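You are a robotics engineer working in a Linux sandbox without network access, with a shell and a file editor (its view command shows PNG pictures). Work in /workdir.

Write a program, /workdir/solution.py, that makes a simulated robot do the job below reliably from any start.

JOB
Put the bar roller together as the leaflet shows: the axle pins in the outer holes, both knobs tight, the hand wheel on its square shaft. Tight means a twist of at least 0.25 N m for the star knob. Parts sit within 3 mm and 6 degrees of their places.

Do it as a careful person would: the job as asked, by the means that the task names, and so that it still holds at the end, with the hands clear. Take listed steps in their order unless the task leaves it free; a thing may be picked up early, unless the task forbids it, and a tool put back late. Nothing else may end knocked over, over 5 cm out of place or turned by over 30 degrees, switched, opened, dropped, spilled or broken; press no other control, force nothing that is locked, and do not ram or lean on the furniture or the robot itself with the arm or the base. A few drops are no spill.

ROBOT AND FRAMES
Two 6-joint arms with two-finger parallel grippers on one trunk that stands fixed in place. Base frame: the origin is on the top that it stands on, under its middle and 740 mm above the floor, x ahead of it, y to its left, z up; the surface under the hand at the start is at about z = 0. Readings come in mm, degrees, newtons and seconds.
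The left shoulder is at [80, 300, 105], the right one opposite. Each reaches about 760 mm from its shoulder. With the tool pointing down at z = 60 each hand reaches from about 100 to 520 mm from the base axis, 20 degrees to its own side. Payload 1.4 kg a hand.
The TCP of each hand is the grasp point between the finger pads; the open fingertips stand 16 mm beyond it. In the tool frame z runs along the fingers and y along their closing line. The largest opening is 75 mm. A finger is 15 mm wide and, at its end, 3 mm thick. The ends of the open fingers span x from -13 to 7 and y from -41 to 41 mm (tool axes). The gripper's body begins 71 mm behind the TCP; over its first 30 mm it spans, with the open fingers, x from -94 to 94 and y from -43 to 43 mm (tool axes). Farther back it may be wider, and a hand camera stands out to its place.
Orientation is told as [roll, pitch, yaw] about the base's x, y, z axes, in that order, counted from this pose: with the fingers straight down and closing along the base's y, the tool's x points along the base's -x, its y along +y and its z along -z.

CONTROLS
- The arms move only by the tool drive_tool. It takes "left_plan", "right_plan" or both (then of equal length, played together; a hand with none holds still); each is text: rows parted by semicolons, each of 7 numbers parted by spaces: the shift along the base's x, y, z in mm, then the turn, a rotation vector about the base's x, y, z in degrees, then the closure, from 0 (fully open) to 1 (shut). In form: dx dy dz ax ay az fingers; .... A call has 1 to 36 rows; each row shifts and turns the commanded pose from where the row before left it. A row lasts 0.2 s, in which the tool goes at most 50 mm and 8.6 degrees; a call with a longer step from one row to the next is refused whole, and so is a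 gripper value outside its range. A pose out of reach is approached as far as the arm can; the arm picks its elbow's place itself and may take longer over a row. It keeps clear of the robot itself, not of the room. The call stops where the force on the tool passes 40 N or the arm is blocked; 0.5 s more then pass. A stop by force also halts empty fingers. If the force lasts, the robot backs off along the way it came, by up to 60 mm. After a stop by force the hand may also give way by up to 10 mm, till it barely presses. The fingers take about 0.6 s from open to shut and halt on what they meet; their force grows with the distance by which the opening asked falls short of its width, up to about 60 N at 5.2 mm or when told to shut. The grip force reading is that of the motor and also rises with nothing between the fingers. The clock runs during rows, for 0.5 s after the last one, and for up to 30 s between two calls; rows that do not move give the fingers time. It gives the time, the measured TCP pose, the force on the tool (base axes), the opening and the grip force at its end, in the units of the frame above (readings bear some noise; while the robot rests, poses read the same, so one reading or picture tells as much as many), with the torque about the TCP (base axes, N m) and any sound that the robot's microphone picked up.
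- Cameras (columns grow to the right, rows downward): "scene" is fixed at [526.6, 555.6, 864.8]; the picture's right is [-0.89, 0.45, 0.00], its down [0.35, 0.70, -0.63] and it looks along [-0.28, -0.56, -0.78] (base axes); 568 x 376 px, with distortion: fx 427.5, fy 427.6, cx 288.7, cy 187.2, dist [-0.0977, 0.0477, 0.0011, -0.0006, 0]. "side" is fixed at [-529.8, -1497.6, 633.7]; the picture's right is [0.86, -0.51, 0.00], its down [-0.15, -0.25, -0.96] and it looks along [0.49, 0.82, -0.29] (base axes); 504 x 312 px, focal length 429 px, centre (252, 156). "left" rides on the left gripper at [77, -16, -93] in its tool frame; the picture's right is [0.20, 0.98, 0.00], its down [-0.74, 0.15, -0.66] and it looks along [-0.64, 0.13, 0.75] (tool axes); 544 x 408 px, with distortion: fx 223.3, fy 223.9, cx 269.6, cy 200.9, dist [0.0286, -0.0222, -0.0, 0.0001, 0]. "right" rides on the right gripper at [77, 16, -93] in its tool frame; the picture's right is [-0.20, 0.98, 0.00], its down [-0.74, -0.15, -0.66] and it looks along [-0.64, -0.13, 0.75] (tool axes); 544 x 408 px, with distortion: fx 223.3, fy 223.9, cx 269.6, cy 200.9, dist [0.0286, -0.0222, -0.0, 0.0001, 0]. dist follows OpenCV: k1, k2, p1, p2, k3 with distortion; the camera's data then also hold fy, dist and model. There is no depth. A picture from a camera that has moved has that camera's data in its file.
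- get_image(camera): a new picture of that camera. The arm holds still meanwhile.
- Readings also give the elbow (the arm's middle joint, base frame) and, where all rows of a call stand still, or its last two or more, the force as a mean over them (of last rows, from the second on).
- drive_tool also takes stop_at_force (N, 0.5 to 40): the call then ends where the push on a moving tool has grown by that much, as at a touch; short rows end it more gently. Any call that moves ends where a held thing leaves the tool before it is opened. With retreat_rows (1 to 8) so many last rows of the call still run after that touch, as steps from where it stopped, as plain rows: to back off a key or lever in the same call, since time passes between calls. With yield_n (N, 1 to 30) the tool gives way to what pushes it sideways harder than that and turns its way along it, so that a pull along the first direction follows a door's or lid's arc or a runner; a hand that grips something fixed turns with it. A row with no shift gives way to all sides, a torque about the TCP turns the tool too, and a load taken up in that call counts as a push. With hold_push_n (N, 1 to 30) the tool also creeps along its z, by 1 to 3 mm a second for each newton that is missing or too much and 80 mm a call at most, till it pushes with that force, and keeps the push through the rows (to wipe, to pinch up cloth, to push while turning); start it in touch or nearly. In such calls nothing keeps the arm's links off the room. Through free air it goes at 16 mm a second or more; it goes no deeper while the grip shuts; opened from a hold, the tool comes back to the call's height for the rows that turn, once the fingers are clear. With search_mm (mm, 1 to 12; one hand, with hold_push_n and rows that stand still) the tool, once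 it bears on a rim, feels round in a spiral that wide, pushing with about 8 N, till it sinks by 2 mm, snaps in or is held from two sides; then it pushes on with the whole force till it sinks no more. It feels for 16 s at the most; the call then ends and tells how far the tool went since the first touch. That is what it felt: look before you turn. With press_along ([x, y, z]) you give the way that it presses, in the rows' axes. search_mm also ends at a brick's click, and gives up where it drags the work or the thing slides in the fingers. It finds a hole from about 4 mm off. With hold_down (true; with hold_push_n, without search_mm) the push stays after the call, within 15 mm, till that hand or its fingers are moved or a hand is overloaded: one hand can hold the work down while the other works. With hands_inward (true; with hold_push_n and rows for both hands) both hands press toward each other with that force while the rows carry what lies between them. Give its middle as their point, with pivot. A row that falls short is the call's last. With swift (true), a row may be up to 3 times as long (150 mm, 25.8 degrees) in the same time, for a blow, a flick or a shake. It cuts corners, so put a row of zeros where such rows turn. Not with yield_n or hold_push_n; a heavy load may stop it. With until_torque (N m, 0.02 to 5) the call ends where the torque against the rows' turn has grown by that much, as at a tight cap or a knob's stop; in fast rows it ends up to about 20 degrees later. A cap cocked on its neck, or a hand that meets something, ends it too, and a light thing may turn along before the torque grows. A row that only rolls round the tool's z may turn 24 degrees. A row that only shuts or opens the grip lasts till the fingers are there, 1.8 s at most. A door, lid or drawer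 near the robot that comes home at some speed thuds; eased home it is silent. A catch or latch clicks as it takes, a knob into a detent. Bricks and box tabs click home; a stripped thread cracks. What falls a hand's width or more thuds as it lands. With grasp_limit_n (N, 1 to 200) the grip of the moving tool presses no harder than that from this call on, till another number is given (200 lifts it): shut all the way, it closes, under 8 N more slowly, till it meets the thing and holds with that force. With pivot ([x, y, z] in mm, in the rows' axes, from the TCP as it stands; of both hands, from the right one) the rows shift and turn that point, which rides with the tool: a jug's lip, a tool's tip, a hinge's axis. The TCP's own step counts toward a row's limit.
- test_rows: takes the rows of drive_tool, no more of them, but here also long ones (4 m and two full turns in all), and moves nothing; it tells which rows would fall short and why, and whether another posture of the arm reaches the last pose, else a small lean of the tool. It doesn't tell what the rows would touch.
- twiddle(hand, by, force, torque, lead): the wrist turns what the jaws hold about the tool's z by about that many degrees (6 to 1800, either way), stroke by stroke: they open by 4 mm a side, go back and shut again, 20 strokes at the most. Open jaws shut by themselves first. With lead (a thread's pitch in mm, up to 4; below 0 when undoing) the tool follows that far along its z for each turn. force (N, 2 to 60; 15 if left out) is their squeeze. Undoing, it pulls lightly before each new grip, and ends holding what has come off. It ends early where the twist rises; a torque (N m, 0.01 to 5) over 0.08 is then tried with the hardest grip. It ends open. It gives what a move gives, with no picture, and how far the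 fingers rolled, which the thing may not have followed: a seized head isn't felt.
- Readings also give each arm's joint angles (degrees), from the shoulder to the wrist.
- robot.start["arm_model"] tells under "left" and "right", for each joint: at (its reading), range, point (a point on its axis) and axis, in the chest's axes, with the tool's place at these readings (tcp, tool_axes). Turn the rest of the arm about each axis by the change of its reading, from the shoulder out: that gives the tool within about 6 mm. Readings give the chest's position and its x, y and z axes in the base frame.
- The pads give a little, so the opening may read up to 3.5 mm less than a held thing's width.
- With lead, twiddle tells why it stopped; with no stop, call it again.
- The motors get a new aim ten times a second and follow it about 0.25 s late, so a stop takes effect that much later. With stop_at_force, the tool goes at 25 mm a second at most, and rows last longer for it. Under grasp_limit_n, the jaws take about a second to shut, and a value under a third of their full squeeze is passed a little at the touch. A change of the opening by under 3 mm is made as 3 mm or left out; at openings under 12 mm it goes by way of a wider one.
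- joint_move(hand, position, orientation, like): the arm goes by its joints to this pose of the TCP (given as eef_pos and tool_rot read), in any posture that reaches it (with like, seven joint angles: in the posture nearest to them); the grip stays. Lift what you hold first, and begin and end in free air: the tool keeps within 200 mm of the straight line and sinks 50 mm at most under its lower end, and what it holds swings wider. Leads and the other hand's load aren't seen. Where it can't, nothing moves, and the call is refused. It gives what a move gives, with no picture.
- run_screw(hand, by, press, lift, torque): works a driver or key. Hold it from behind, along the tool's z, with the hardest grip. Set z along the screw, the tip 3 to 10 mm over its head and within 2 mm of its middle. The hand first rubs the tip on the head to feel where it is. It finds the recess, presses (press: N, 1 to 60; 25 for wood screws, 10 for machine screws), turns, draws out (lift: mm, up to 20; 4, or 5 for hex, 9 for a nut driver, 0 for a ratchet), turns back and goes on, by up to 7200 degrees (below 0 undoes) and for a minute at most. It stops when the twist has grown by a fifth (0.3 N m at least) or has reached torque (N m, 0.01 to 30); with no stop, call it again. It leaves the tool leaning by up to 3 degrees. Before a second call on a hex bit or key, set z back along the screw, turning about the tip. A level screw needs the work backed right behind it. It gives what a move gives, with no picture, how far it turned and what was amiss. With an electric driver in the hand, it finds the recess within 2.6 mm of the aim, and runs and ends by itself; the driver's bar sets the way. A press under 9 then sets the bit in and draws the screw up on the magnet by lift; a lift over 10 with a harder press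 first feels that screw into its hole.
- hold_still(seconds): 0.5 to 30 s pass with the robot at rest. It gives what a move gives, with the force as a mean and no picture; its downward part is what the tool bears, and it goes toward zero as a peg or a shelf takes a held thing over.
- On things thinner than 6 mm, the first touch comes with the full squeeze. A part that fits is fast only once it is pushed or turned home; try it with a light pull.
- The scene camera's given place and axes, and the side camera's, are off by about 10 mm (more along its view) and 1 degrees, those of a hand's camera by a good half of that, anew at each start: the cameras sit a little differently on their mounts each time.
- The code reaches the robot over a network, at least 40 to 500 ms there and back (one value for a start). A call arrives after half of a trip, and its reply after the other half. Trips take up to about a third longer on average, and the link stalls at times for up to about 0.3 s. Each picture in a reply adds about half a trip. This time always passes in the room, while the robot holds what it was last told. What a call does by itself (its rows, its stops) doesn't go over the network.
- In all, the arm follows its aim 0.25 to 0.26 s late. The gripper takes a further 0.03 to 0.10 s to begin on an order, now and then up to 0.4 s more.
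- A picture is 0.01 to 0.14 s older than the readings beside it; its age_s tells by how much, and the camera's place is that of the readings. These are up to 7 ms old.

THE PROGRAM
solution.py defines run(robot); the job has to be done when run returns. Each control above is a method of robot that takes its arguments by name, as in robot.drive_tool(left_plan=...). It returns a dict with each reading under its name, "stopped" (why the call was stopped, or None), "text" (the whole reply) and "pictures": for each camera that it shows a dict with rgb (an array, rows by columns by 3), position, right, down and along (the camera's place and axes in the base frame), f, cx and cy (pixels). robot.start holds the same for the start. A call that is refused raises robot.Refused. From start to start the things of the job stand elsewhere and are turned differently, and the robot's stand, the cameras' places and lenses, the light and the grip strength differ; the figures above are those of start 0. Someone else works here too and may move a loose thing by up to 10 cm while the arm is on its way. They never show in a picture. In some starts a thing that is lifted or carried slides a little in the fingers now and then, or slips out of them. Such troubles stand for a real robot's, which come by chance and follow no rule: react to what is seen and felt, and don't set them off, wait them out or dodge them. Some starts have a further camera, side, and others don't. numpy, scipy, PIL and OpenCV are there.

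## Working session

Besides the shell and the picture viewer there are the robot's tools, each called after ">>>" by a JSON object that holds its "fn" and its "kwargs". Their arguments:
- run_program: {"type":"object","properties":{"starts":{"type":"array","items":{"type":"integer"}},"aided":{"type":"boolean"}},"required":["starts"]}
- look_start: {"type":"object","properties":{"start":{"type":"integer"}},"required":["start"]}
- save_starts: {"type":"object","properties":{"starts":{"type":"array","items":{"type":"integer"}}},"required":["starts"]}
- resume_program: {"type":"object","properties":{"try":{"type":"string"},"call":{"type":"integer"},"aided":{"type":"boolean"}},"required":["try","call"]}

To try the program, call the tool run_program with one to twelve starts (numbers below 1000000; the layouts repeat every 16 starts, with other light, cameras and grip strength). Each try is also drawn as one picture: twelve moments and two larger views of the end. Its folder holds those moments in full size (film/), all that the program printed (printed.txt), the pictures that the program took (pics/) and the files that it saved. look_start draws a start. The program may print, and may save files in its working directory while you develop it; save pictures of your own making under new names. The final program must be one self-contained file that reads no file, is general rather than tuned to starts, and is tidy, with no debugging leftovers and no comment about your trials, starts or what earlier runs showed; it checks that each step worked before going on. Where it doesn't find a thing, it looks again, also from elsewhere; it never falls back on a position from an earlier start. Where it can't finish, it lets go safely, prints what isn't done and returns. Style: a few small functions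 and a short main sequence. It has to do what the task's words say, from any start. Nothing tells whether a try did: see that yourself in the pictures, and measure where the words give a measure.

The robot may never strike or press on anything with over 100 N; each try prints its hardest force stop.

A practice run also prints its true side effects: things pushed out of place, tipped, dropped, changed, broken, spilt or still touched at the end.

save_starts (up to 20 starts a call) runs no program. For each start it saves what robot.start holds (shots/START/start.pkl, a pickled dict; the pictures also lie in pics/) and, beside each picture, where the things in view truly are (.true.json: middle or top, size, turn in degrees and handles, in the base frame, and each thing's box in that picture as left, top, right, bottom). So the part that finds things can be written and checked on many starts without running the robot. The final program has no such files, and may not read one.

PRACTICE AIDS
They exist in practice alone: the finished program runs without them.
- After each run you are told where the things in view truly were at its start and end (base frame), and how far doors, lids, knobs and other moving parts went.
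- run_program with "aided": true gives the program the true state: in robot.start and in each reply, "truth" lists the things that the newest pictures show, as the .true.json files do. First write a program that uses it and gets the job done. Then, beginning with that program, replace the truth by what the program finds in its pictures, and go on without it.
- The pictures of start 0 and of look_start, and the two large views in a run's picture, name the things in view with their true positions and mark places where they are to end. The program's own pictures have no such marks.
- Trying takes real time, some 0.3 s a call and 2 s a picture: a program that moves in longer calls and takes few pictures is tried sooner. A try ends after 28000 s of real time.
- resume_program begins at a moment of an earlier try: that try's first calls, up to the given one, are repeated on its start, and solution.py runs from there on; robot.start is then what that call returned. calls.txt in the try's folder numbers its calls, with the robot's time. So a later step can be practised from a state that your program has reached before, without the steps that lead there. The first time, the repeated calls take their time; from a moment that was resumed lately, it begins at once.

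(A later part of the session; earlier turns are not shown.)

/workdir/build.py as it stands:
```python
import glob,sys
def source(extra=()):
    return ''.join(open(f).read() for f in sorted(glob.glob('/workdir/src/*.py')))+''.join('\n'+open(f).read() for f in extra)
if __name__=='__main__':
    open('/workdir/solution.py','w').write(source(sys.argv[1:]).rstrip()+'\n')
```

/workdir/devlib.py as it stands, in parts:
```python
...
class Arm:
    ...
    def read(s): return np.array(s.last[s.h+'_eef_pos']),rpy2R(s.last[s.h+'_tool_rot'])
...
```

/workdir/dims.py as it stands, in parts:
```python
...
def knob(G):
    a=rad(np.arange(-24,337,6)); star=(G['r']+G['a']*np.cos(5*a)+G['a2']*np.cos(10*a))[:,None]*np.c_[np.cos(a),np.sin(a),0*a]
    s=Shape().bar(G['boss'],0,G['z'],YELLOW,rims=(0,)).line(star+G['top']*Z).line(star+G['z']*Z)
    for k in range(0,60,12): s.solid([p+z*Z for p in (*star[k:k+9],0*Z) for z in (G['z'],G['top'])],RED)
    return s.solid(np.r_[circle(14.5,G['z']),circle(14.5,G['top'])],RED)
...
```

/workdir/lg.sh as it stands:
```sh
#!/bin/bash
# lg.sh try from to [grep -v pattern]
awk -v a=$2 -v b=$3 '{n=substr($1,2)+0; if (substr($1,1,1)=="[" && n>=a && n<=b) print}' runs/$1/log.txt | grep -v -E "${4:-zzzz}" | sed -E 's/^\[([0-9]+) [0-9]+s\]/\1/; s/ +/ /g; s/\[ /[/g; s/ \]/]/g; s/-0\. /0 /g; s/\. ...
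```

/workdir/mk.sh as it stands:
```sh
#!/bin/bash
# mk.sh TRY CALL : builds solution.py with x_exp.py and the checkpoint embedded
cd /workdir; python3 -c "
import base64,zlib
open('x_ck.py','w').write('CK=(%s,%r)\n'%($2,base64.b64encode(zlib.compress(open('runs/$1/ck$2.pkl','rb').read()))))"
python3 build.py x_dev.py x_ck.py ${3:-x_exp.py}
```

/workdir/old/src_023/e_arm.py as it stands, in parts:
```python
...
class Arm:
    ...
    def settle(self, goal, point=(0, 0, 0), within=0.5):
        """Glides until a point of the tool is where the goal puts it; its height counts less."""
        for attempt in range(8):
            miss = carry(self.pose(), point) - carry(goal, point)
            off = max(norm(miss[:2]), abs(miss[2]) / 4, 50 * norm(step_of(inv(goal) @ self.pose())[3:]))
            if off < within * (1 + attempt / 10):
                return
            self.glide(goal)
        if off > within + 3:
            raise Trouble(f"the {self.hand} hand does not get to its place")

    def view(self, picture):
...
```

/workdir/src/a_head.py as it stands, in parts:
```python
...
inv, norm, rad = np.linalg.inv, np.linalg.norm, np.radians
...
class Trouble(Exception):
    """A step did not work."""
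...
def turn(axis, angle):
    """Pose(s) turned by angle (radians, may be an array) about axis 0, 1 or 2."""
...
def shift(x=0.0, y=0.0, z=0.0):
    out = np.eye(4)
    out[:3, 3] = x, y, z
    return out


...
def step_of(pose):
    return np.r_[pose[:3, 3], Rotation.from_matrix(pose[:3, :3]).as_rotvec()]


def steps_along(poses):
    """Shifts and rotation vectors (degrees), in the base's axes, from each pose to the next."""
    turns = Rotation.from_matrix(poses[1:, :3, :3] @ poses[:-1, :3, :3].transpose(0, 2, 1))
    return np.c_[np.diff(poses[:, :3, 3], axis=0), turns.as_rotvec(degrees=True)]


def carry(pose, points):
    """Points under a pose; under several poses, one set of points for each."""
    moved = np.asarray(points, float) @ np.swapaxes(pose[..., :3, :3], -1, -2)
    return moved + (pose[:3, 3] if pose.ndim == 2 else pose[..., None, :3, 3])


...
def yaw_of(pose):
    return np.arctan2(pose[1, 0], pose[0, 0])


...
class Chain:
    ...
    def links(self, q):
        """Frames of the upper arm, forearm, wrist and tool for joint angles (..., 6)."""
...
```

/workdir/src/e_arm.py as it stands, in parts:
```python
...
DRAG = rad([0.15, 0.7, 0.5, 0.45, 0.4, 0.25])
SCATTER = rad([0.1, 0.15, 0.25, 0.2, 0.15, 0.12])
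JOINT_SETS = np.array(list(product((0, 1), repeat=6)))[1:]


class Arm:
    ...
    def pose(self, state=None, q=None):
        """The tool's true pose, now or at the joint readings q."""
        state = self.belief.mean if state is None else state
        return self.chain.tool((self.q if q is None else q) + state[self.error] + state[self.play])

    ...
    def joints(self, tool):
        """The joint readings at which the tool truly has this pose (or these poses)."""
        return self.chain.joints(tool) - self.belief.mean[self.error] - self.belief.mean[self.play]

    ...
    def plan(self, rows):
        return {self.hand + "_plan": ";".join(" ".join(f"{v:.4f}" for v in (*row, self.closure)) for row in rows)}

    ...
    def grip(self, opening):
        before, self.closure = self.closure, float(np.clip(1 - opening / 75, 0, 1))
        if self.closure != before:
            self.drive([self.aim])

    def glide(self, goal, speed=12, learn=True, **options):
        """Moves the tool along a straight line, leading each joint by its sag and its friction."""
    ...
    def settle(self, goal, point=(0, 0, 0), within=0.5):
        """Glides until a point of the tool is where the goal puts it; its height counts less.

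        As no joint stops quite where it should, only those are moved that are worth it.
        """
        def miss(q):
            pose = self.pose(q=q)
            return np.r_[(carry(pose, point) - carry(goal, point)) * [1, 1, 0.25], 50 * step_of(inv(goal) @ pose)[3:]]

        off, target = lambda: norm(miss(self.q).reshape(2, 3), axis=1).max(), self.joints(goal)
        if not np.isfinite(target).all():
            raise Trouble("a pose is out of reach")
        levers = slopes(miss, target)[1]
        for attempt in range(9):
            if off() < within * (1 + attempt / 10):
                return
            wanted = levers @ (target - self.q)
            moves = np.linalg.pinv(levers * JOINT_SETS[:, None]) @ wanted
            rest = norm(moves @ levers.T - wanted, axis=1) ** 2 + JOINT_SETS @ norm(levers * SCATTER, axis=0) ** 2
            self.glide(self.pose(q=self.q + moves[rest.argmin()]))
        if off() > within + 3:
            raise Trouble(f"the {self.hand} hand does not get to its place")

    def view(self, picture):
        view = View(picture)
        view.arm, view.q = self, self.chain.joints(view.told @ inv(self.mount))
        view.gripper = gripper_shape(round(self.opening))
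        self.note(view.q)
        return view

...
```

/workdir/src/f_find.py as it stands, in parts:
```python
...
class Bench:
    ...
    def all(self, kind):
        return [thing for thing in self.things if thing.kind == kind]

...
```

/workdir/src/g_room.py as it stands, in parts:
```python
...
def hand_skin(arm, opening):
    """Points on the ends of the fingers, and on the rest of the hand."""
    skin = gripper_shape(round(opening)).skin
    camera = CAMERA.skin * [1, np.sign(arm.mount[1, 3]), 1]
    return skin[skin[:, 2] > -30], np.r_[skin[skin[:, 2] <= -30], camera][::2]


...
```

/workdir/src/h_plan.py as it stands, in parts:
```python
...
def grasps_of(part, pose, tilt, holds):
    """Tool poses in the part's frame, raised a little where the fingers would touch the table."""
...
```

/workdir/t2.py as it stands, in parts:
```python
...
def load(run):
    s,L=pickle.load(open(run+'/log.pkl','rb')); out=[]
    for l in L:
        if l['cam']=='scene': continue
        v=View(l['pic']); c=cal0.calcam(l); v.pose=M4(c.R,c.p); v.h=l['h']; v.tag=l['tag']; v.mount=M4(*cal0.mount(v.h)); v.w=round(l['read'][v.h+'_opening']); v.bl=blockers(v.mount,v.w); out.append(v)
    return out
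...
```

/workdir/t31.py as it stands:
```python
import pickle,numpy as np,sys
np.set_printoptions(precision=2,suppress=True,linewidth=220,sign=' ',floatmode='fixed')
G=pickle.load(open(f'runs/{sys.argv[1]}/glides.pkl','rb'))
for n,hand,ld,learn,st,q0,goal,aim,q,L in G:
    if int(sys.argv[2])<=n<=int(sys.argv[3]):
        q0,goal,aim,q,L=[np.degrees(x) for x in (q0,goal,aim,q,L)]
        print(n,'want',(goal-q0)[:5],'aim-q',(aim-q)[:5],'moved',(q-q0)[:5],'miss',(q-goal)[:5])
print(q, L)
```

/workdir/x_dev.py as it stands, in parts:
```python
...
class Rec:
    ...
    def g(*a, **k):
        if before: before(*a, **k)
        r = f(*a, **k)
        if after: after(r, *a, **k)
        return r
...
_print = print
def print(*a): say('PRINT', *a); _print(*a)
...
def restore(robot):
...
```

```bash
cd /workdir; python3 t31.py 025_start4 36 80 | cut -c1-175
```

```text
36 want [ 0.00 -0.44  0.00 -0.42  0.26] aim-q [-0.16 -0.75  0.01 -0.26  0.47] moved [ 0.04 -0.49  0.02 -0.63  0.19] miss [ 0.04 -0.05  0.02 -0.21 -0.07]
37 want [-0.00 -0.00  0.00  0.00  0.00] aim-q [-0.16 -0.45  0.04 -0.13  0.19] moved [ 0.07  0.05 -0.03  0.02  0.06] miss [ 0.07  0.05 -0.03  0.02  0.06]
38 want [ 0.00 -0.00  0.00  0.00  0.00] aim-q [-0.09 -0.23 -0.04 -0.01  0.17] moved [ 0.00 -0.02  0.06 -0.03 -0.06] miss [ 0.00 -0.02  0.06 -0.03 -0.06]
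39 want [ 0.00  0.00  0.00  0.00  0.21] aim-q [-0.05 -0.22  0.05 -0.05  0.45] moved [-0.01  0.07 -0.07  0.07  0.19] miss [-0.01  0.07 -0.07  0.07 -0.02]
40 want [-0.00 -0.00  0.00  0.00  0.00] aim-q [ 0.02 -0.16  0.05 -0.04  0.42] moved [-0.06  0.03 -0.03  0.03 -0.18] miss [-0.06  0.03 -0.03  0.03 -0.18]
41 want [-0.00  0.00 -0.00  0.00  0.00] aim-q [ 0.02 -0.06 -0.05  0.09  0.22] moved [-0.02 -0.06  0.08 -0.09  0.01] miss [-0.02 -0.06  0.08 -0.09  0.01]
42 want [-0.00  0.91 -0.00 -0.22 -0.48] aim-q [-0.08  0.84  0.01 -0.58 -0.20] moved [ 0.08  0.73 -0.04 -0.02 -0.66] miss [ 0.08 -0.18 -0.04  0.20 -0.18]
43 want [ 0.00 -0.00  0.00 -0.00  0.39] aim-q [-0.06  0.37 -0.01 -0.30  0.26] moved [ 0.01  0.06  0.02 -0.00  0.62] miss [ 0.01  0.06  0.02 -0.00  0.22]
44 want [ 0.00  0.00 -0.00  0.00 -0.20] aim-q [-0.01  0.18 -0.02 -0.14 -0.25] moved [-0.03  0.00  0.01 -0.03 -0.30] miss [-0.03  0.00  0.01 -0.03 -0.10]
45 want [ 0.00 -0.00  0.00  0.00  0.00] aim-q [ 0.00  0.10  0.03 -0.13 -0.09] moved [-0.02 -0.01 -0.03  0.04 -0.00] miss [-0.02 -0.01 -0.03  0.04 -0.00]
46 want [-0.00 -0.00  0.00  0.00  0.00] aim-q [-0.02  0.03  0.02 -0.07 -0.02] moved [ 0.00  0.02 -0.01 -0.01  0.00] miss [ 0.00  0.02 -0.01 -0.01  0.00]
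47 want [-0.00  0.00  0.00  0.00  0.00] aim-q [-0.02  0.02  0.01 -0.05  0.01] moved [ 0.00  0.00  0.00  0.00  0.00] miss [ 0.00  0.00  0.00  0.00  0.00]
48 want [-0.00  0.00  0.00  0.00  0.00] aim-q [-0.07 -0.02  0.08 -0.12 -0.08] moved [ 0.05  0.03 -0.08  0.08  0.11] miss [ 0.05  0.03 -0.08  0.08  0.11]
49 want [-0.00  0.00 -0.00  0.00  0.00] aim-q [-0.05 -0.01  0.01 -0.05 -0.01] moved [ 0.00 -0.00  0.03 -0.02  0.00] miss [ 0.00 -0.00  0.03 -0.02  0.00]
50 want [ 0.00  0.00  0.00  0.00  0.00] aim-q [ 0.00 -0.03  0.05 -0.05  0.03] moved [-0.04  0.03 -0.04  0.01 -0.01] miss [-0.04  0.03 -0.04  0.01 -0.01]
51 want [ 0.00 -0.00  0.00  0.00 -0.28] aim-q [ 0.07  0.01 -0.01 -0.02 -0.30] moved [-0.08 -0.02  0.03 -0.02 -0.28] miss [-0.08 -0.02  0.03 -0.02 -0.00]
52 want [-0.00  0.00  0.00  0.00  0.00] aim-q [ 0.01 -0.02  0.03 -0.04 -0.10] moved [ 0.02  0.02 -0.03  0.01 -0.02] miss [ 0.02  0.02 -0.03  0.01 -0.02]
53 want [ 0.00 -0.00  0.00  0.00  0.00] aim-q [-0.02  0.03 -0.03  0.11 -0.13] moved [ 0.02 -0.04  0.05 -0.14  0.11] miss [ 0.02 -0.04  0.05 -0.14  0.11]
54 want [-0.00 -0.00  0.00  0.00 -0.20] aim-q [-0.17  0.05 -0.08  0.03 -0.49] moved [ 0.14 -0.03  0.06  0.01 -0.00] miss [ 0.14 -0.03  0.06  0.01  0.20]
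55 want [ 0.00  0.00  0.00  0.00  0.00] aim-q [-0.03  0.00 -0.00 -0.02 -0.10] moved [-0.07  0.02 -0.04  0.02 -0.16] miss [-0.07  0.02 -0.04  0.02 -0.16]
56 want [ 0.00  0.00  0.00  0.00  0.00] aim-q [-0.01  0.08 -0.09  0.12 -0.10] moved [-0.02 -0.08  0.09 -0.14  0.05] miss [-0.02 -0.08  0.09 -0.14  0.05]
57 want [-0.00 -0.00  0.00 -0.00  0.00] aim-q [-0.04  0.02 -0.04  0.03 -0.08] moved [ 0.03  0.03 -0.00  0.01  0.02] miss [ 0.03  0.03 -0.00  0.01  0.02]
58 want [ 0.00  0.79 -6.69  5.02  0.20] aim-q [-0.15  0.30 -0.14  0.31  0.38] moved [ 0.12  1.24 -7.04  5.11  0.18] miss [ 0.12  0.45 -0.36  0.09 -0.02]
59 want [-0.00 -0.28 -0.00  0.00  0.22] aim-q [ 0.04 -1.11  0.08 -0.01  0.56] moved [-0.13 -0.01 -0.09  0.13  0.03] miss [-0.13  0.27 -0.09  0.13 -0.19]
60 want [ 0.00 -0.21  0.00  0.00  0.00] aim-q [-0.15 -1.07  0.10 -0.04  0.23] moved [ 0.16 -0.11  0.01  0.01  0.08] miss [ 0.16  0.11  0.01  0.01  0.08]
61 want [ 0.00  0.00 -0.00  0.00  0.19] aim-q [ 0.01 -0.66  0.10 -0.01  0.52] moved [-0.10 -0.02  0.01 -0.05  0.13] miss [-0.10 -0.02  0.01 -0.05 -0.06]
62 want [-0.00 -0.00  0.00  0.00  0.00] aim-q [-0.02 -0.52  0.18 -0.14  0.33] moved [ 0.02  0.05 -0.06  0.10 -0.03] miss [ 0.02  0.05 -0.06  0.10 -0.03]
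63 want [ 0.28 -2.35  8.04 -5.85  0.00] aim-q [ 0.30 -1.39  1.25 -0.91  0.24] moved [ 0.11 -1.98  7.38 -5.43 -0.03] miss [-0.17  0.37 -0.67  0.42 -0.03]
64 want [-0.00  0.00 -0.00  0.00 -0.32] aim-q [ 0.15 -0.81  0.49 -0.43 -0.31] moved [ 0.02 -0.10  0.31 -0.13 -0.34] miss [ 0.02 -0.10  0.31 -0.13 -0.02]
65 want [-0.00  0.81 -0.00 -0.30  0.31] aim-q [ 0.20  0.92  0.41 -0.48  0.62] moved [-0.11  0.26  0.02 -0.52  0.19] miss [-0.11 -0.55  0.02 -0.21 -0.12]
66 want [ 0.00  0.65  0.00  0.00  0.00] aim-q [ 0.10  0.54  0.43 -0.34  0.45] moved [ 0.02  0.73 -0.05  0.04 -0.07] miss [ 0.02  0.09 -0.05  0.04 -0.07]
67 want [-0.00  0.00 -0.00  0.00  0.00] aim-q [-0.00  0.09  0.51 -0.33  0.20] moved [ 0.07  0.05 -0.11  0.09  0.09] miss [ 0.07  0.05 -0.11  0.09  0.09]
68 want [ 0.00 -0.00  0.00  0.00  0.00] aim-q [ 0.03 -0.07  0.44 -0.25  0.17] moved [-0.02 -0.01 -0.01  0.02 -0.01] miss [-0.02 -0.01 -0.01  0.02 -0.01]
69 want [-0.00  0.00  0.00  0.00  0.00] aim-q [ 0.04 -0.14  0.36 -0.18  0.15] moved [-0.00 -0.02  0.04 -0.01 -0.00] miss [-0.00 -0.02  0.04 -0.01 -0.00]
70 want [ 0.00  0.00  0.00  0.00  0.00] aim-q [ 0.04 -0.20  0.39 -0.18  0.14] moved [ 0.00  0.00 -0.03  0.02  0.00] miss [-0.00  0.00 -0.03  0.02  0.00]
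71 want [ 0.00  0.00 -0.00  0.00  0.00] aim-q [ 0.03 -0.25  0.41 -0.17  0.14] moved [ 0.00  0.02 -0.04  0.01  0.00] miss [ 0.00  0.02 -0.04  0.01  0.00]
72 want [-0.00 -0.00  0.00  0.00  0.00] aim-q [ 0.09 -0.15  0.25 -0.03  0.26] moved [-0.06 -0.10  0.13 -0.12 -0.12] miss [-0.06 -0.10  0.13 -0.12 -0.12]
73 want [-0.00  0.00 -0.00  0.00  0.00] aim-q [-0.00 -0.19  0.26 -0.05  0.09] moved [ 0.07 -0.01  0.04 -0.03  0.10] miss [ 0.07 -0.01  0.04 -0.03  0.10]
74 want [ 0.00 -0.00  0.00  0.24  0.69] aim-q [ 0.25 -0.15  0.23  0.22  0.87] moved [-0.24 -0.07  0.08  0.34  0.36] miss [-0.24 -0.07  0.08  0.10 -0.32]
75 want [ 0.00 -0.18  0.00  0.00  0.00] aim-q [-0.03 -1.08  0.40 -0.12  0.53] moved [ 0.18 -0.19 -0.11  0.14  0.03] miss [ 0.18 -0.01 -0.11  0.14  0.03]
76 want [ 0.00  0.00 -0.00  0.00  0.24] aim-q [-0.00 -0.68  0.32 -0.11  0.65] moved [ 0.01  0.02  0.06 -0.04  0.30] miss [ 0.01  0.02  0.06 -0.04  0.06]
77 want [-0.00  0.00 -0.00  0.00  0.00] aim-q [ 0.15 -0.49  0.23 -0.15  0.50] moved [-0.14  0.03  0.11  0.02 -0.06] miss [-0.14  0.03  0.11  0.02 -0.06]
78 want [-0.00  0.00 -0.00 -0.33 -0.33] aim-q [ 0.06 -0.22  0.11 -0.40 -0.13] moved [ 0.04 -0.16  0.18 -0.54 -0.43] miss [ 0.04 -0.16  0.18 -0.21 -0.10]
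79 want [ 0.00  0.53 -6.58  5.54 -0.29] aim-q [-0.03  0.54 -0.59  0.56 -0.40] moved [ 0.08  0.58 -6.17  5.30 -0.08] miss [ 0.08  0.05  0.41 -0.24  0.21]
80 want [-0.00 -0.27  0.00  0.00  0.00] aim-q [ 0.08 -1.20 -0.21  0.14 -0.14] moved [-0.08 -0.16  0.02  0.13  0.03] miss [-0.08  0.11  0.02  0.13  0.03]
[ 0.26  0.24  1.58  0.95  1.31 -0.35] [[ 0.00 -0.00  0.00 -0.00  0.00  0.00]
 [ 0.00  0.01  0.01  0.01  0.01  0.01]]
```

```bash
cd /workdir; cat > t33.py <<'E'
import pickle,numpy as np,sys
np.set_printoptions(precision=2,suppress=True,linewidth=220,sign=' ',floatmode='fixed')
V,F,C=pickle.load(open('runs/025_start4/log.pkl','rb'))
G={g[0]:g for g in pickle.load(open('runs/025_start4/glides.pkl','rb'))}
for n,name,kw,r in C:
    if 44<=n<=58 or 67<=n<=77:
        print(n,r['right_eef_pos'],r['right_tool_rot'],r['right_joint angles'],r['right_elbow'],np.degrees(G[n][8]) if n in G else '', r['left_eef_pos'],r['left_tool_rot'])
print(C[50][3]['text'])
E
python3 t33.py
```

```text
44 [451.7, -427.3, 136.5] [5.8, -14.9, -40.9] [-20.2, 26.0, 0.0, 69.4, 68.7, 89.8, 20.0] [188.0, -347.0, 341.8] [-20.18  25.96  69.51  68.57  89.77  20.00] [397.4, 293.8, 115.3] [-0.8, 0.6, 0.1]
45 [451.6, -427.4, 136.7] [5.8, -14.9, -40.9] [-20.2, 26.0, 0.0, 69.4, 68.7, 89.8, 20.0] [187.1, -347.0, 342.0] [-20.20  25.95  69.47  68.61  89.77  19.98] [397.4, 293.8, 115.3] [-0.8, 0.6, 0.1]
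46 [451.7, -427.4, 136.6] [5.8, -14.9, -40.9] [-20.2, 26.0, 0.0, 69.4, 68.7, 89.8, 20.0] [187.1, -347.0, 342.0] [-20.19  25.97  69.47  68.59  89.77  19.98] [397.4, 293.9, 115.3] [-0.8, 0.6, 0.1]
47 [451.7, -427.4, 136.6] [5.8, -14.9, -40.9] [-20.2, 26.0, 0.0, 69.4, 68.7, 89.8, 20.0] [187.1, -347.0, 342.0] [-20.19  25.97  69.47  68.59  89.77  19.98] [397.4, 293.9, 115.3] [-0.8, 0.6, 0.1]
48 [451.7, -427.3, 136.7] [5.7, -14.9, -40.9] [-20.1, 26.0, 0.0, 69.4, 68.7, 89.8, 20.0] [187.1, -347.0, 342.0] [-20.14  26.01  69.39  68.68  89.88  20.03] [397.4, 293.9, 115.3] [-0.8, 0.6, 0.1]
49 [451.7, -427.3, 136.6] [5.7, -14.9, -40.9] [-20.1, 26.0, 0.0, 69.4, 68.7, 89.8, 20.0] [187.1, -347.0, 342.0] [-20.14  26.00  69.42  68.65  89.88  20.03] [397.4, 293.9, 115.3] [-0.8, 0.6, 0.1]
50 [451.7, -427.6, 136.6] [5.7, -14.9, -40.9] [-20.2, 26.0, 0.0, 69.4, 68.7, 89.8, 20.0] [187.1, -347.0, 342.0] [-20.18  26.03  69.38  68.66  89.86  19.99] [397.4, 293.9, 115.3] [-0.8, 0.6, 0.1]
51 [451.8, -427.3, 136.7] [6.0, -14.8, -41.1] [-20.3, 26.0, 0.0, 69.4, 68.7, 89.6, 20.1] [187.1, -347.0, 342.0] [-20.26  26.01  69.41  68.65  89.58  20.12] [397.4, 293.9, 115.3] [-0.8, 0.6, 0.1]
52 [451.9, -427.2, 136.7] [6.0, -14.8, -41.0] [-20.2, 26.0, 0.0, 69.4, 68.7, 89.6, 20.1] [187.1, -347.0, 342.0] [-20.25  26.03  69.37  68.66  89.56  20.04] [397.4, 293.9, 115.3] [-0.8, 0.6, 0.1]
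53 [452.5, -427.2, 136.8] [6.1, -14.9, -41.6] [-20.3, 26.0, 0.0, 69.4, 68.5, 89.6, 20.6] [187.1, -347.0, 342.0] [-20.23  25.99  69.42  68.51  89.67  20.62] [397.4, 293.8, 115.3] [-0.8, 0.6, 0.1]
54 [452.4, -426.3, 136.7] [6.0, -14.9, -41.1] [-20.1, 26.0, 0.0, 69.4, 68.6, 89.6, 20.3] [188.0, -347.1, 341.8] [-20.09  25.96  69.48  68.52  89.66  20.28] [397.4, 293.9, 115.3] [-0.8, 0.6, 0.1]
55 [452.2, -426.7, 136.7] [6.0, -14.9, -40.6] [-20.2, 26.0, 0.0, 69.4, 68.5, 89.6, 19.8] [187.0, -346.9, 342.0] [-20.16  25.99  69.45  68.54  89.51  19.73] [397.4, 293.9, 115.3] [-0.8, 0.6, 0.1]
56 [452.5, -426.8, 136.9] [6.1, -15.0, -41.0] [-20.2, 26.0, 0.0, 69.4, 68.4, 89.6, 20.0] [187.0, -346.9, 342.0] [-20.17  25.90  69.54  68.40  89.55  20.09] [397.4, 293.9, 115.3] [-0.8, 0.6, 0.1]
57 [452.4, -426.8, 136.7] [6.0, -15.0, -40.7] [-20.2, 26.0, 0.0, 69.4, 68.5, 89.6, 19.8] [187.0, -346.9, 342.0] [-20.14  25.93  69.53  68.41  89.57  19.83] [397.4, 293.9, 115.3] [-0.8, 0.6, 0.1]
58 [455.4, -427.5, 159.5] [6.1, -15.7, -40.7] [-20.0, 27.3, 0.0, 62.3, 73.7, 89.7, 19.9] [192.0, -347.9, 339.9] [-20.02  27.17  62.49  73.52  89.75  19.87] [397.4, 293.9, 115.3] [-0.8, 0.6, 0.1]
67 [454.0, -426.6, 134.4] [5.9, -15.2, -40.7] [-20.0, 26.0, 0.0, 69.9, 67.8, 89.8, 19.9] [188.1, -346.0, 341.9] [-19.97  26.05  69.90  67.78  89.78  19.97] [397.4, 293.9, 115.2] [-0.8, 0.6, 0.1]
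68 [453.9, -426.7, 134.5] [5.9, -15.2, -40.7] [-20.0, 26.0, 0.0, 69.9, 67.8, 89.7, 19.9] [188.1, -346.0, 341.9] [-19.99  26.04  69.89  67.79  89.78  19.96] [397.4, 293.9, 115.2] [-0.8, 0.6, 0.1]
69 [453.8, -426.7, 134.5] [5.9, -15.2, -40.7] [-20.0, 26.0, 0.0, 69.9, 67.8, 89.7, 19.9] [188.1, -346.0, 341.9] [-19.99  26.01  69.93  67.78  89.77  19.95] [397.4, 293.9, 115.2] [-0.8, 0.6, 0.1]
70 [453.8, -426.7, 134.6] [5.9, -15.2, -40.7] [-20.0, 26.0, 0.0, 69.9, 67.8, 89.8, 19.9] [188.1, -346.0, 341.9] [-19.99  26.02  69.90  67.81  89.77  19.95] [397.4, 293.9, 115.2] [-0.8, 0.6, 0.1]
71 [453.9, -426.7, 134.6] [5.9, -15.2, -40.7] [-20.0, 26.0, 0.0, 69.9, 67.8, 89.8, 19.9] [188.1, -346.0, 341.9] [-19.99  26.04  69.86  67.82  89.78  19.96] [397.4, 293.9, 115.2] [-0.8, 0.6, 0.1]
72 [453.6, -427.1, 134.7] [5.9, -15.3, -40.2] [-20.1, 26.0, 0.0, 69.9, 67.8, 89.6, 19.4] [187.1, -347.0, 341.7] [-20.05  25.94  70.00  67.69  89.65  19.41] [397.4, 293.9, 115.2] [-0.8, 0.6, 0.1]
73 [453.8, -426.7, 134.6] [5.9, -15.3, -40.5] [-20.0, 26.0, 0.0, 69.9, 67.8, 89.7, 19.7] [187.0, -346.0, 342.0] [-19.98  25.93  70.04  67.66  89.76  19.76] [397.4, 293.9, 115.2] [-0.8, 0.6, 0.1]
74 [451.2, -428.8, 134.4] [5.4, -15.1, -40.6] [-20.2, 25.9, 0.0, 70.0, 68.1, 90.1, 19.7] [187.0, -347.1, 342.1] [-20.22  25.86  70.12  68.00  90.12  19.65] [397.4, 293.8, 115.2] [-0.8, 0.6, 0.1]
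75 [451.6, -427.2, 136.2] [5.6, -15.2, -41.1] [-20.1, 25.6, 0.0, 70.1, 68.1, 90.2, 20.2] [185.9, -346.0, 342.8] [-20.04  25.67  70.01  68.14  90.15  20.29] [397.4, 293.9, 115.2] [-0.8, 0.6, 0.1]
76 [451.1, -428.2, 135.7] [5.2, -15.3, -40.7] [-20.0, 25.7, 0.0, 70.1, 68.1, 90.5, 19.9] [185.9, -346.0, 342.8] [-20.04  25.69  70.07  68.11  90.45  19.90] [397.4, 293.9, 115.2] [-0.8, 0.6, 0.1]
77 [450.6, -428.6, 135.0] [5.3, -15.1, -41.2] [-20.2, 25.7, 0.0, 70.2, 68.1, 90.3, 20.2] [185.9, -346.0, 342.8] [-20.18  25.72  70.18  68.12  90.39  20.27] [397.4, 293.9, 115.2] [-0.8, 0.6, 0.1]
time: 48.4
left_eef_pos: [397.4, 293.9, 115.3]
left_tool_rot: [-0.8, 0.6, 0.1]
left_contact_force: [-0.3, 0.3, -0.4]
left_torque: [0.0, 0.01, 0.0]
left_opening: 74.9
left_finger_force: 0.0
left_joint angles: [0.6, 25.1, 0.0, 76.2, 79.4, 89.2, 0.6]
left_elbow: [191.9, 299.0, 344.1]
right_eef_pos: [451.8, -427.3, 136.7]
right_tool_rot: [6.0, -14.8, -41.1]
right_contact_force: [-2.3, 0.7, -0.6]
right_torque: [-0.07, 0.01, 0.03]
right_opening: 74.9
right_finger_force: 0.1
right_joint angles: [-20.3, 26.0, 0.0, 69.4, 68.7, 89.6, 20.1]
right_elbow: [187.1, -347.0, 342.0]
right joints allow a turn about the tool's z of: [100.0, -140.0]
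chest position: [-0.1, -0.0, 105.1]
chest axes: [[1.0, 0.0, 0.0], [0.0, 1.0, 0.0], [0.0, 0.0, 1.0]]
```

```bash
cd /workdir; python3 - <<'E'
import re
s=open('src/e_arm.py').read()
a=s.index('        """Glides until a point of the tool'); b=s.index('    def view(self, picture)')
s=s[:a]+'''        """Glides until a point of the tool is where the goal puts it; its height counts less."""
        for attempt in range(14):
            miss = carry(self.pose(), point) - carry(goal, point)
            off = max(norm(miss[:2]), abs(miss[2]) / 4, 50 * norm(step_of(inv(goal) @ self.pose())[3:]))
            if off < within + attempt ** 2 / 70:
                return
            self.glide(goal)
        raise Trouble(f"the {self.hand} hand does not get to its place")

'''+s[b:]
s=s.replace('''SCATTER = rad([0.1, 0.15, 0.25, 0.2, 0.15, 0.12])
JOINT_SETS = np.array(list(product((0, 1), repeat=6)))[1:]
''','')
open('src/e_arm.py','w').write(s)
E
./lg.sh 023_start8 0 200 "glide" | head -60; cat t18.py | head -40
```

```text
0 STEP
40 find base True [310.9 -179.3 0 0 0.2 -0.5]
40 find leaflet True [454.7 -73 0 0 0.2 1.5]
40 find wheel True [492.1 -426 -0.1 0 0.1 45.]
40 find cover True [209.5 -469 0 0 0.1 83.9]
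40 find block True [294.8 104 0 0 0.1 -108.2]
40 find drive roller True [330.5 33.8 22 12.9 89.5 -12.8]
40 find knob True [137.1 -330.4 0 0 0 0.5]
40 find knob True [224.4 -220.5 0 0 0 59.6]
40 find idle roller True [448.1 193.5 0 0 0 0.]
40 find idle roller True [67.7 -117.2 0 0 0 -0.]
41 grip right 51 -> 50.9 0.1
42 refused right [136.9 -330.3 20.] [-38.7 -7.4 143.5 61.6 85.7 10.3]
42 grip right 51 -> 50.9 0.1
43 refused right [136.9 -330.3 20.] [-39.6 -1.5 141.4 62.8 84.9 8.9]
43 grip right 51 -> 50.9 0.1
43 grip right 51 -> 50.9 0.1
43 grip right 51 -> 50.9 0.1
44 refused right [136.9 -330.3 20.] [-36 -6.8 143 61.6 86.5 8.1]
44 grip right 51 -> 50.9 0.1
45 refused right [136.9 -330.3 20.] [-42.5 -2.1 141.9 62.6 84 10.8]
45 grip right 51 -> 50.9 0.1
45 grip right 51 -> 50.9 0.1
45 grip right 51 -> 50.9 0.1
46 refused right [136.9 -330.3 20.] [-39.6 -1.5 141.4 62.8 84.9 8.9]
46 grip right 51 -> 50.9 0.1
46 grip right 51 -> 50.9 0.1
47 refused right [136.9 -330.3 20.] [-38.7 -7.4 143.5 61.6 85.7 10.3]
47 grip right 51 -> 50.9 0.1
47 grip right 51 -> 50.9 0.1
48 refused right [136.9 -330.3 20.] [-42.5 -2.1 141.9 62.6 84 10.8]
48 grip right 51 -> 50.9 0.1
48 grip right 51 -> 50.9 0.1
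49 refused right [136.9 -330.3 20.] [-36 -6.8 143 61.6 86.5 8.1]
49 grip right 51 -> 50.9 0.1
49 grip right 51 -> 50.9 0.1
50 refused right [136.9 -330.3 20.] [-39.6 -1.5 141.4 62.8 84.9 8.9]
50 grip right 51 -> 50.9 0.1
51 refused right [136.9 -330.3 20.] [-38.7 -7.4 143.5 61.6 85.7 10.3]
51 grip right 51 -> 50.9 0.1
52 refused right [136.9 -330.3 20.] [-42.5 -2.1 141.9 62.6 84 10.8]
52 grip right 51 -> 50.9 0.1
52 grip right 51 -> 50.9 0.1
53 refused right [136.9 -330.3 20.] [-36 -6.8 143 61.6 86.5 8.1]
53 grip right 51 -> 50.9 0.1
53 grip right 51 -> 50.9 0.1
53 grip right 51 -> 50.9 0.1
53 grip right 51 -> 50.9 0.1
54 refused right [136.9 -330.3 20.] [-38.7 -7.4 143.5 61.6 85.7 10.3]
54 grip right 51 -> 50.9 0.1
55 refused right [136.9 -330.3 20.] [-39.6 -1.5 141.4 62.8 84.9 8.9]
55 grip right 51 -> 50.9 0.1
55 grip right 51 -> 50.9 0.1
56 refused right [136.9 -330.3 20.] [-42.5 -2.1 141.9 62.6 84 10.8]
56 grip right 51 -> 50.9 0.1
57 refused right [136.9 -330.3 20.] [-36 -6.8 143 61.6 86.5 8.1]
57 grip right 51 -> 50.9 0.1
57 grip right 51 -> 50.9 0.1
57 grip right 51 -> 50.9 0.1
57 grip right 51 -> 50.9 0.1
from t9 import *
import S
S.STAND.solids=S.STAND.solids[:2]; sg0=S.self_gap; S.self_gap=lambda a,q,p:np.full(len(q),99)
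def box(p,lo,hi):
    d=np.maximum(np.float32(lo)-p,p-np.float32(hi)); return np.sqrt((np.maximum(d,0)**2).sum(-1))+np.minimum(d.max(-1),0)
for n in map(int,sys.argv[1:]):
  b=truth_bench(n)
  for part in b.things[2:]:
    if part.kind=='block': continue
    for arm in b.arms:
      p=part.pose()[:2,3]
      if norm(p-arm.chain.foot[:2])>150: continue
      print(n,part.kind,p,arm.hand)
      for side,up,dx,spare in ((0,0,0,16),(0,0,0,12),(0,5,0,16),(0,0,5,16),(0,0,-5,16),(10,0,0,16),(-10,0,0,16)):
        job=JOBS[part.kind]; op=job.width+spare; body=np.r_[gripper_shape(op).skin,CAMERA.skin*[1,np.sign(arm.mount[1,3]),1]]; R=[]; room=Room(b,arm)
        for tilt in range(-40,46,5):
          holds=np.array(range(0,360,5) if part.kind=='knob' else job.holds); G=shift(z=up)@grasps_of(part,part.pose(),tilt,holds)@turn(0,rad(side))@shift(dx)
          rise=rise_over(part,part.pose(),G[0]); T=[shift(z=z)@part.pose()@G for z in (0,rise)]; q=[arm.joints(t) for t in T]
          ok=room.free(q[0],op,2.5,7); ok[ok]=room.free(q[1][ok],op,7,10)
          for k in np.flatnonzero(ok):
            qq=np.array([q[0][k],q[1][k]]); sg=sg0(arm,qq,body); fg=box(carry(np.array([T[0][k],T[1][k]]),body)-arm.chain.foot*[1,1,0],(-36,-100,-50),(36,100,60)).min(1)-8
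            R.append((min(*sg,*fg),tilt,holds[k],np.degrees(qq[0]).round(),sg.round(),fg.round()))
        for r in sorted(R,key=lambda r:-r[0])[:int(os.environ.get('K',1))]: print('   ',(side,up,dx,spare),*r[1:],sum(x[0]>3.5 for x in R))
```

```bash
cd /workdir; cat > t34.py <<'E'
import pickle,numpy as np,sys
V,F,C=pickle.load(open('runs/023_start8/log.pkl','rb'))
k=0
for n,name,kw,r in C:
    if name=='test_rows' and n<60:
        print(n,r['text'][:600].replace('\n',' | '))
E
python3 t34.py | cut -c1-600; ./lg.sh 023_start9 44 60 | head -30
```

```text
42 right hand would fall short: row 9 (row 9: the arm would meet the robot's body; short by 24.0 mm and 0.0 degrees; no clear posture reaches the last pose from here; it does with the tool turned by [-9.0, 11.0, 5.0] degrees about the base axes)
43 right hand would fall short: row 9 (row 9: the arm would meet the robot's body; short by 19.0 mm and 0.0 degrees; no clear posture reaches the last pose from here; it does with the tool turned by [-9.0, 10.0, 6.0] degrees about the base axes)
44 right hand would fall short: row 7, 8, 9 (row 7: the arm would meet the robot's body; short by 6.0 mm and 2.0 degrees; no clear posture reaches the last pose from here; it does with the tool turned by [-10.0, 10.0, 5.0] degrees about the base axes)
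45 right hand would fall short: row 9 (row 9: the arm would meet the robot's body; short by 16.0 mm and 0.0 degrees; no clear posture reaches the last pose from here; it does with the tool turned by [-8.0, 11.0, 6.0] degrees about the base axes)
46 right hand would fall short: row 9 (row 9: the arm would meet the robot's body; short by 19.0 mm and 0.0 degrees; no clear posture reaches the last pose from here; it does with the tool turned by [-9.0, 10.0, 6.0] degrees about the base axes)
47 right hand would fall short: row 9 (row 9: the arm would meet the robot's body; short by 24.0 mm and 0.0 degrees; no clear posture reaches the last pose from here; it does with the tool turned by [-9.0, 11.0, 5.0] degrees about the base axes)
48 right hand would fall short: row 9 (row 9: the arm would meet the robot's body; short by 16.0 mm and 0.0 degrees; no clear posture reaches the last pose from here; it does with the tool turned by [-8.0, 11.0, 6.0] degrees about the base axes)
49 right hand would fall short: row 7, 8, 9 (row 7: the arm would meet the robot's body; short by 6.0 mm and 2.0 degrees; no clear posture reaches the last pose from here; it does with the tool turned by [-10.0, 10.0, 5.0] degrees about the base axes)
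50 right hand would fall short: row 9 (row 9: the arm would meet the robot's body; short by 19.0 mm and 0.0 degrees; no clear posture reaches the last pose from here; it does with the tool turned by [-9.0, 10.0, 6.0] degrees about the base axes)
51 right hand would fall short: row 9 (row 9: the arm would meet the robot's body; short by 24.0 mm and 0.0 degrees; no clear posture reaches the last pose from here; it does with the tool turned by [-9.0, 11.0, 5.0] degrees about the base axes)
52 right hand would fall short: row 9 (row 9: the arm would meet the robot's body; short by 16.0 mm and 0.0 degrees; no clear posture reaches the last pose from here; it does with the tool turned by [-8.0, 11.0, 6.0] degrees about the base axes)
53 right hand would fall short: row 7, 8, 9 (row 7: the arm would meet the robot's body; short by 6.0 mm and 2.0 degrees; no clear posture reaches the last pose from here; it does with the tool turned by [-10.0, 10.0, 5.0] degrees about the base axes)
54 right hand would fall short: row 9 (row 9: the arm would meet the robot's body; short by 24.0 mm and 0.0 degrees; no clear posture reaches the last pose from here; it does with the tool turned by [-9.0, 11.0, 5.0] degrees about the base axes)
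55 right hand would fall short: row 9 (row 9: the arm would meet the robot's body; short by 19.0 mm and 0.0 degrees; no clear posture reaches the last pose from here; it does with the tool turned by [-9.0, 10.0, 6.0] degrees about the base axes)
56 right hand would fall short: row 9 (row 9: the arm would meet the robot's body; short by 16.0 mm and 0.0 degrees; no clear posture reaches the last pose from here; it does with the tool turned by [-8.0, 11.0, 6.0] degrees about the base axes)
57 right hand would fall short: row 7, 8, 9 (row 7: the arm would meet the robot's body; short by 6.0 mm and 2.0 degrees; no clear posture reaches the last pose from here; it does with the tool turned by [-10.0, 10.0, 5.0] degrees about the base axes)
58 right hand would fall short: row 9 (row 9: the arm would meet the robot's body; short by 19.0 mm and 0.0 degrees; no clear posture reaches the last pose from here; it does with the tool turned by [-9.0, 10.0, 6.0] degrees about the base axes)
59 right hand would fall short: row 9 (row 9: the arm would meet the robot's body; short by 24.0 mm and 0.0 degrees; no clear posture reaches the last pose from here; it does with the tool turned by [-9.0, 11.0, 5.0] degrees about the base axes)
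44 grip right 51 -> 51.0 0.1
45 refused right [152.2 -354.8 20.] [-30.1 -42.6 154.1 54.3 95.3 38.]
45 grip right 51 -> 51.0 0.1
45 grip right 51 -> 51.0 0.1
46 refused right [152.2 -354.8 20.] [-15.8 -27 149 56.4 87.1 -31.8]
46 grip right 51 -> 51.0 0.1
48 plan knob right 5.7 tilt 0 RELAY [290 140 0 0 0 75.]
48 grip right 51 -> 51.0 0.1
49 travel right [-41.1 -27.9 141.3 65 87.1 32.9] [150.7 -356.3 56.6]
50 knob ok 0.81/0.5/92 [153.1 -355.2 0 0 0 51.3] TRUE 160 -345 z0 t0 y-163
51 knob ok 0.81/0.4/92 [153.1 -355.2 0 0 0 51.3] TRUE 160 -345 z0 t0 y-163
52 glide [-1.3 -0.3 -0.9] [0.7 0.5 -0.1] F [-0.7, 0.9, 3.0] L
53 glide [-0.2 -0.3 -0.4] [-0.2 -0.2 0.1] F [1.6, -1.6, 0.8] L
54 knob ok 0.80/1.0/93 [153 -355.3 0 0 0 51.3] TRUE 160 -345 z0 t0 y-163
55 grip right 0 -> 35.6 49.7
56 knob ok 0.84/1.1/69 H[0.1 0.4 20.1 0.2 0.6 -120.7] B[-153.7 -166 -1.2 -0.4 -0.2 52.9] TRUE 161 -345 z0 t0 y-164
57 glide [0.3 -0.7 -0.9] [-0.1 -0.2 -0.] F [1.8, -0.1, -3.6] L
58 knob ok 0.76/0.7/69 H[0.3 -0.1 19.6 0.4 0.5 -120.2] B[-153.6 -166.9 33.4 -0.9 -0.3 52.4] TRUE 161 -346 z34 t0 y-164
58 PRINT no clear way for the arm
58 STEP TROUBLE
59 travel left [0 -30 110 80 90 0.] [232.4 293.3 194.7]
```

```bash
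cd /workdir; ls runs/023_start8 | head -30; cat t9.py | head -40; K=3 python3 t18.py 8
```

```text
calls.txt
ck0.pkl
ck1120.pkl
ck1259.pkl
ck138.pkl
ck1398.pkl
ck1537.pkl
ck1676.pkl
ck1680.pkl
ck276.pkl
ck415.pkl
ck557.pkl
ck700.pkl
ck843.pkl
ck981.pkl
film
film.png
glides.pkl
log.pkl
log.txt
pics
printed.txt
solution.py
from t7 import *
SEATS={'pin':PIN_HOLES,'idle roller':PIN_HOLES,'drive roller':[DRIVE_HOLE],'cover':[(0,0)],'knob':STUDS,'wheel':[DRIVE_HOLE]}
BASES={0:(315,-79),1:(214,-178),2:(315,-78),3:(316,-131),4:(265,-180),5:(316,21),6:(322,-25),7:(315,25),8:(325,-182),9:(315,-180),10:(316,-70),11:(316,-83),12:(318,-62),13:(318,-181),14:(317,-81),15:(316,-179)}
def truth_bench(n):
    s=pickle.load(open(f'shots/{n}/start.pkl','rb')); r=R(); r.start=s; b=Bench(r); T=truths(n)
    b.base.put(shift(*BASES[n]),ON_TABLE)
    for t in b.things[1:]:
        x=[x for x in T if x['name']==NAMES.get(t.kind,t.kind)][0]; T.remove(x); yaw=rad(x['yaw']+(90 if t.kind in('cover','leaflet') else 0))
        p=shift(*x['centre'][:2],5 if t.kind=='pin' else 0)@turn(2,yaw)@shift({'cover':-27,'leaflet':-96}.get(t.kind,0))
        if x['tilt']>45: p=shift(*x['centre'][:2])@turn(2,rad(-16))@shift(-50.5,0,22)@ON_SIDE
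        t.put(p,ON_TABLE)
    for a in b.arms: a.q=a.aim=PARK
    return b
Arm.grip=lambda *a:None
def _permits(arm,tools):
    return self_gap(arm,arm.joints(tools),np.r_[gripper_shape(48).skin,CAMERA.skin*[1,np.sign(arm.mount[1,3]),1]]).min()>8
Arm.permits=_permits
def _x():
    return b
if __name__=='__main__':
  for n in map(int,sys.argv[1:]):
    b=truth_bench(n); out=[]; t0=time.time()
    def move(b,p): out.append('EARLY %s%.1f t%.0f '%(p.arm.hand[0],p.cost,lean_of(DOWN@p.grasp))+fmt(p.seat)); p.part.put(p.seat,ON_TABLE)
    import S; S.move=move; make_way(b)
    for kind,ats in SEATS.items():
        for at in ats:
          for rep in range(3):
            seat=b.base.pose()@shift(*at,JOBS[kind].height); t1=time.time()
            try: p=choose(b,[t for t in b.all(kind) if t.parent is not b.base],seat@turn(2,rad(JOBS[kind].turns)))
            except Trouble: out.append(kind[:2]+' NONE'); break
            out.append(kind[:2]+(' %s%.1f t%.0f r%.0f/%.0f'%(p.arm.hand[0],p.cost,lean_of(DOWN@p.grasp),*[np.degrees(p.arm.joints(x@p.grasp)[5]) for x in(p.part.pose(),p.seat)]))+('' if p.stroke else ' RELAY'+fmt(p.seat)+'%.0fs'%(time.time()-t1)))
            if p.stroke: p.part.put(inv(b.base.pose())@p.seat,ON_TABLE,b.base); break
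            p.part.put(p.seat,ON_TABLE)
    print(n,' | '.join(out),'%.0fs'%(time.time()-t0),flush=True)
8 knob [ 144. -330.] right
    (0, 0, 0, 16) -25 305 [-39.  -1. 141.  64.  84.  14.] [16. 19.] [11. 11.] 9
    (0, 0, 0, 16) -20 305 [-38.  -6. 143.  63.  84.  15.] [12. 19.] [ 9. 11.] 9
    (0, 0, 0, 16) -20 310 [-35.  -6. 142.  63.  85.  13.] [ 8. 20.] [12. 12.] 9
    (0, 0, 0, 12) -25 305 [-39.  -1. 141.  64.  84.  14.] [16. 20.] [12. 12.] 15
    (0, 0, 0, 12) -20 305 [-38.  -6. 143.  63.  84.  15.] [12. 21.] [10. 13.] 15
    (0, 0, 0, 12) -25 300 [-41.  -1. 141.  64.  83.  16.] [17. 20.] [ 9. 12.] 15
    (0, 5, 0, 16) -25 305 [-39.  -1. 140.  66.  84.  14.] [18. 19.] [11. 11.] 21
    (0, 5, 0, 16) -20 310 [-35.  -6. 142.  64.  85.  13.] [10. 20.] [12. 12.] 21
    (0, 5, 0, 16) -30 300 [-42.   4. 139.  67.  82.  14.] [18. 18.] [10. 10.] 21
    (0, 0, 5, 16) -25 310 [-36.  -1. 141.  65.  84.  12.] [12. 16.] [8. 8.] 9
    (0, 0, 5, 16) -25 305 [-38.  -2. 141.  65.  83.  14.] [16. 16.] [8. 8.] 9
    (0, 0, 5, 16) -20 310 [-35.  -7. 143.  64.  85.  13.] [ 7. 17.] [9. 9.] 9
    (0, 0, -5, 16) -20 305 [-38.  -5. 142.  62.  85.  15.] [13. 22.] [11. 14.] 12
    (0, 0, -5, 16) -20 310 [-35.  -4. 142.  62.  85.  13.] [ 9. 23.] [14. 15.] 12
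    (0, 0, -5, 16) -20 300 [-41.  -6. 143.  62.  84.  17.] [16. 21.] [ 8. 13.] 12
```

```bash
cd /workdir; cat > x_exp.py <<'E'
def experiment(robot):
    b = restore(robot); arm = b.arms[1]; knob = min(b.all('knob'), key=lambda k: k.pose()[0, 3]); pose = knob.pose()
    _print(pose[:3, 3], np.degrees(b.belief.mean[arm.error]))
    def ok(tool):
        q = arm.joints(tool)
        if not np.isfinite(q).all(): return False
        rows = steps_along(arm.chain.tool(np.r_[np.linspace(arm.aim, q - rad([0, 10, 8, 0, 0, 0]), 6), [q]]))
        t = robot.test_rows(**arm.plan(rows))["text"]
        return "would fall short" not in t
    def boxgap(q, pts):
        upper, _, _, tool = arm.chain.links(q)
        high, low = carry(inv(upper) @ tool, pts), carry(tool, pts) - arm.chain.foot * [1, 1, 0]
        beyond = lambda p, start, end: norm(p - np.clip(p, start, end), axis=-1)
        a = beyond(high, (4, 0, 0), (4, 0, 264)) - np.interp(high[..., 2], (20, 60), (35, 21)); c = beyond(low, (-36, -100, 0), (36, 100, 60))
        return round(a.min(), 1), pts[a.argmin()].round(), round(c.min(), 1), pts[c.argmin()].round()
    for op, tilt, hold, side in [(51, -25, 305, 0), (51, -20, 305, 0), (51, -30, 300, 0), (51, -25, 315, 0), (51, -25, 295, 0), (51, -35, 305, 0), (51, -15, 310, 0), (51, -25, 305, 8), (51, -25, 305, -8), (45, -25, 305, 0), (45, -30, 305, 0)]:
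        arm.grip(op); g = pose @ turn(2, -yaw_of(pose)) @ turn(2, rad(-1.0)) @ grasps_of(knob, pose, tilt, [hold])[0] @ turn(0, rad(side))
        lo, hi = -16, 16
        for _ in range(4):
            mid = (lo + hi) / 2
            if ok(shift(mid) @ g): hi = mid
            else: lo = mid
        q = arm.joints(shift(hi) @ g)
        _print(op, tilt, hold, side, 'needs x', hi, np.degrees(q).round(), *boxgap(q, np.concatenate(hand_skin(arm, op))))
E
./mk.sh 023_start8 138
```

```text
(no output)
```

>>> {"fn": "resume_program", "kwargs": {"try": "023_start8", "call": 138, "aided": true}}

```text
start 8: the program ran to its end; ended at 181 s after 45 calls; force stops 0; side effects: none; picture: runs/026_start8/film.png
truly, at the start (base frame, mm): axle pin middle [317.0, 167.0, 39.0], turned -108.0 degrees; idle roller middle [452.0, 195.0, 15.0], turned 129.0 degrees; axle pin middle [304.0, 124.0, 39.0], turned -108.0 degrees; idle roller middle [73.0, -119.0, 15.0], turned 87.0 degrees; drive roller middle [382.0, 21.0, 22.0], turned 74.0 degrees; cover plate middle [219.0, -442.0, 15.0], turned -6.0 degrees; hand wheel middle [498.0, -422.0, 14.0], turned -44.0 degrees; star knob middle [144.0, -330.0, 11.0], turned 1.0 degrees; star knob middle [231.0, -220.0, 11.0], turned -12.0 degrees; axle block middle [298.0, 105.0, 11.0], turned -108.0 degrees; leaflet middle [556.0, -69.0, 133.0], turned -88.0 degrees
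truly, at the end (base frame, mm): axle pin middle [317.0, 167.0, 39.0], turned -108.0 degrees; idle roller middle [452.0, 195.0, 15.0], turned 129.0 degrees; axle pin middle [304.0, 124.0, 39.0], turned -108.0 degrees; idle roller middle [73.0, -119.0, 15.0], turned 87.0 degrees; drive roller middle [382.0, 21.0, 22.0], turned 74.0 degrees; cover plate middle [219.0, -442.0, 15.0], turned -6.0 degrees; hand wheel middle [498.0, -422.0, 14.0], turned -44.0 degrees; star knob middle [144.0, -330.0, 11.0], turned 1.0 degrees; star knob middle [231.0, -220.0, 11.0], turned -12.0 degrees; axle block middle [298.0, 105.0, 11.0], turned -108.0 degrees; leaflet middle [556.0, -69.0, 133.0], turned -88.0 degrees
[ 136.8 -330.3   -0. ] [-0.8 -0.2  0.4  1.5 -0.8  3.8]
51 -25 305 0 needs x 0.0 [-41.  -2. 142.  63.  85.  10.] 6.4 [ 84.   3. -95.] 13.9 [  6. -45. -42.]
51 -20 305 0 needs x 2.0 [-39.  -7. 143.  61.  85.  11.] 3.2 [  68.   -8. -100.] 14.2 [  6. -45. -42.]
51 -30 300 0 needs x -4.0 [-45.   3. 141.  64.  83.   9.] 9.8 [ 84.   3. -95.] 7.5 [  6. -45. -42.]
51 -25 315 0 needs x 10.0 [-33.   1. 139.  63.  86.   7.] 8.4 [ 88.   4. -95.] 27.5 [  6. -28.  15.]
51 -25 295 0 needs x 0.0 [-46.  -3. 143.  62.  83.  13.] 10.0 [  68.   -8. -100.] 6.4 [ -1. -51. -51.]
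51 -35 305 0 needs x -6.0 [-43.   9. 138.  66.  84.   6.] 9.7 [ 88.   4. -95.] 6.5 [  6. -28.  15.]
51 -15 310 0 needs x 10.0 [-34. -11. 144.  60.  87.  12.] 2.2 [  68.   -8. -100.] 24.0 [  6. -45. -42.]
51 -25 305 8 needs x -12.0 [-36.  -2. 142.  64.  90.  14.] 6.1 [  68.   -8. -100.] 2.6 [  6. -28.  15.]
51 -25 305 -8 needs x 12.0 [-45.  -1. 141.  61.  79.   6.] 6.5 [ 84.   3. -95.] 14.1 [  6. -54. -58.]
45 -25 305 0 needs x 0.0 [-41.  -2. 142.  63.  85.  10.] 6.4 [ 84.   3. -95.] 14.9 [  6. -47. -51.]
45 -30 305 0 needs x -2.0 [-42.   4. 140.  64.  84.   8.] 8.8 [ 85.   3. -95.] 13.8 [  6. -25.  15.]
calls 183 sim 178 s cpu 0 s
```

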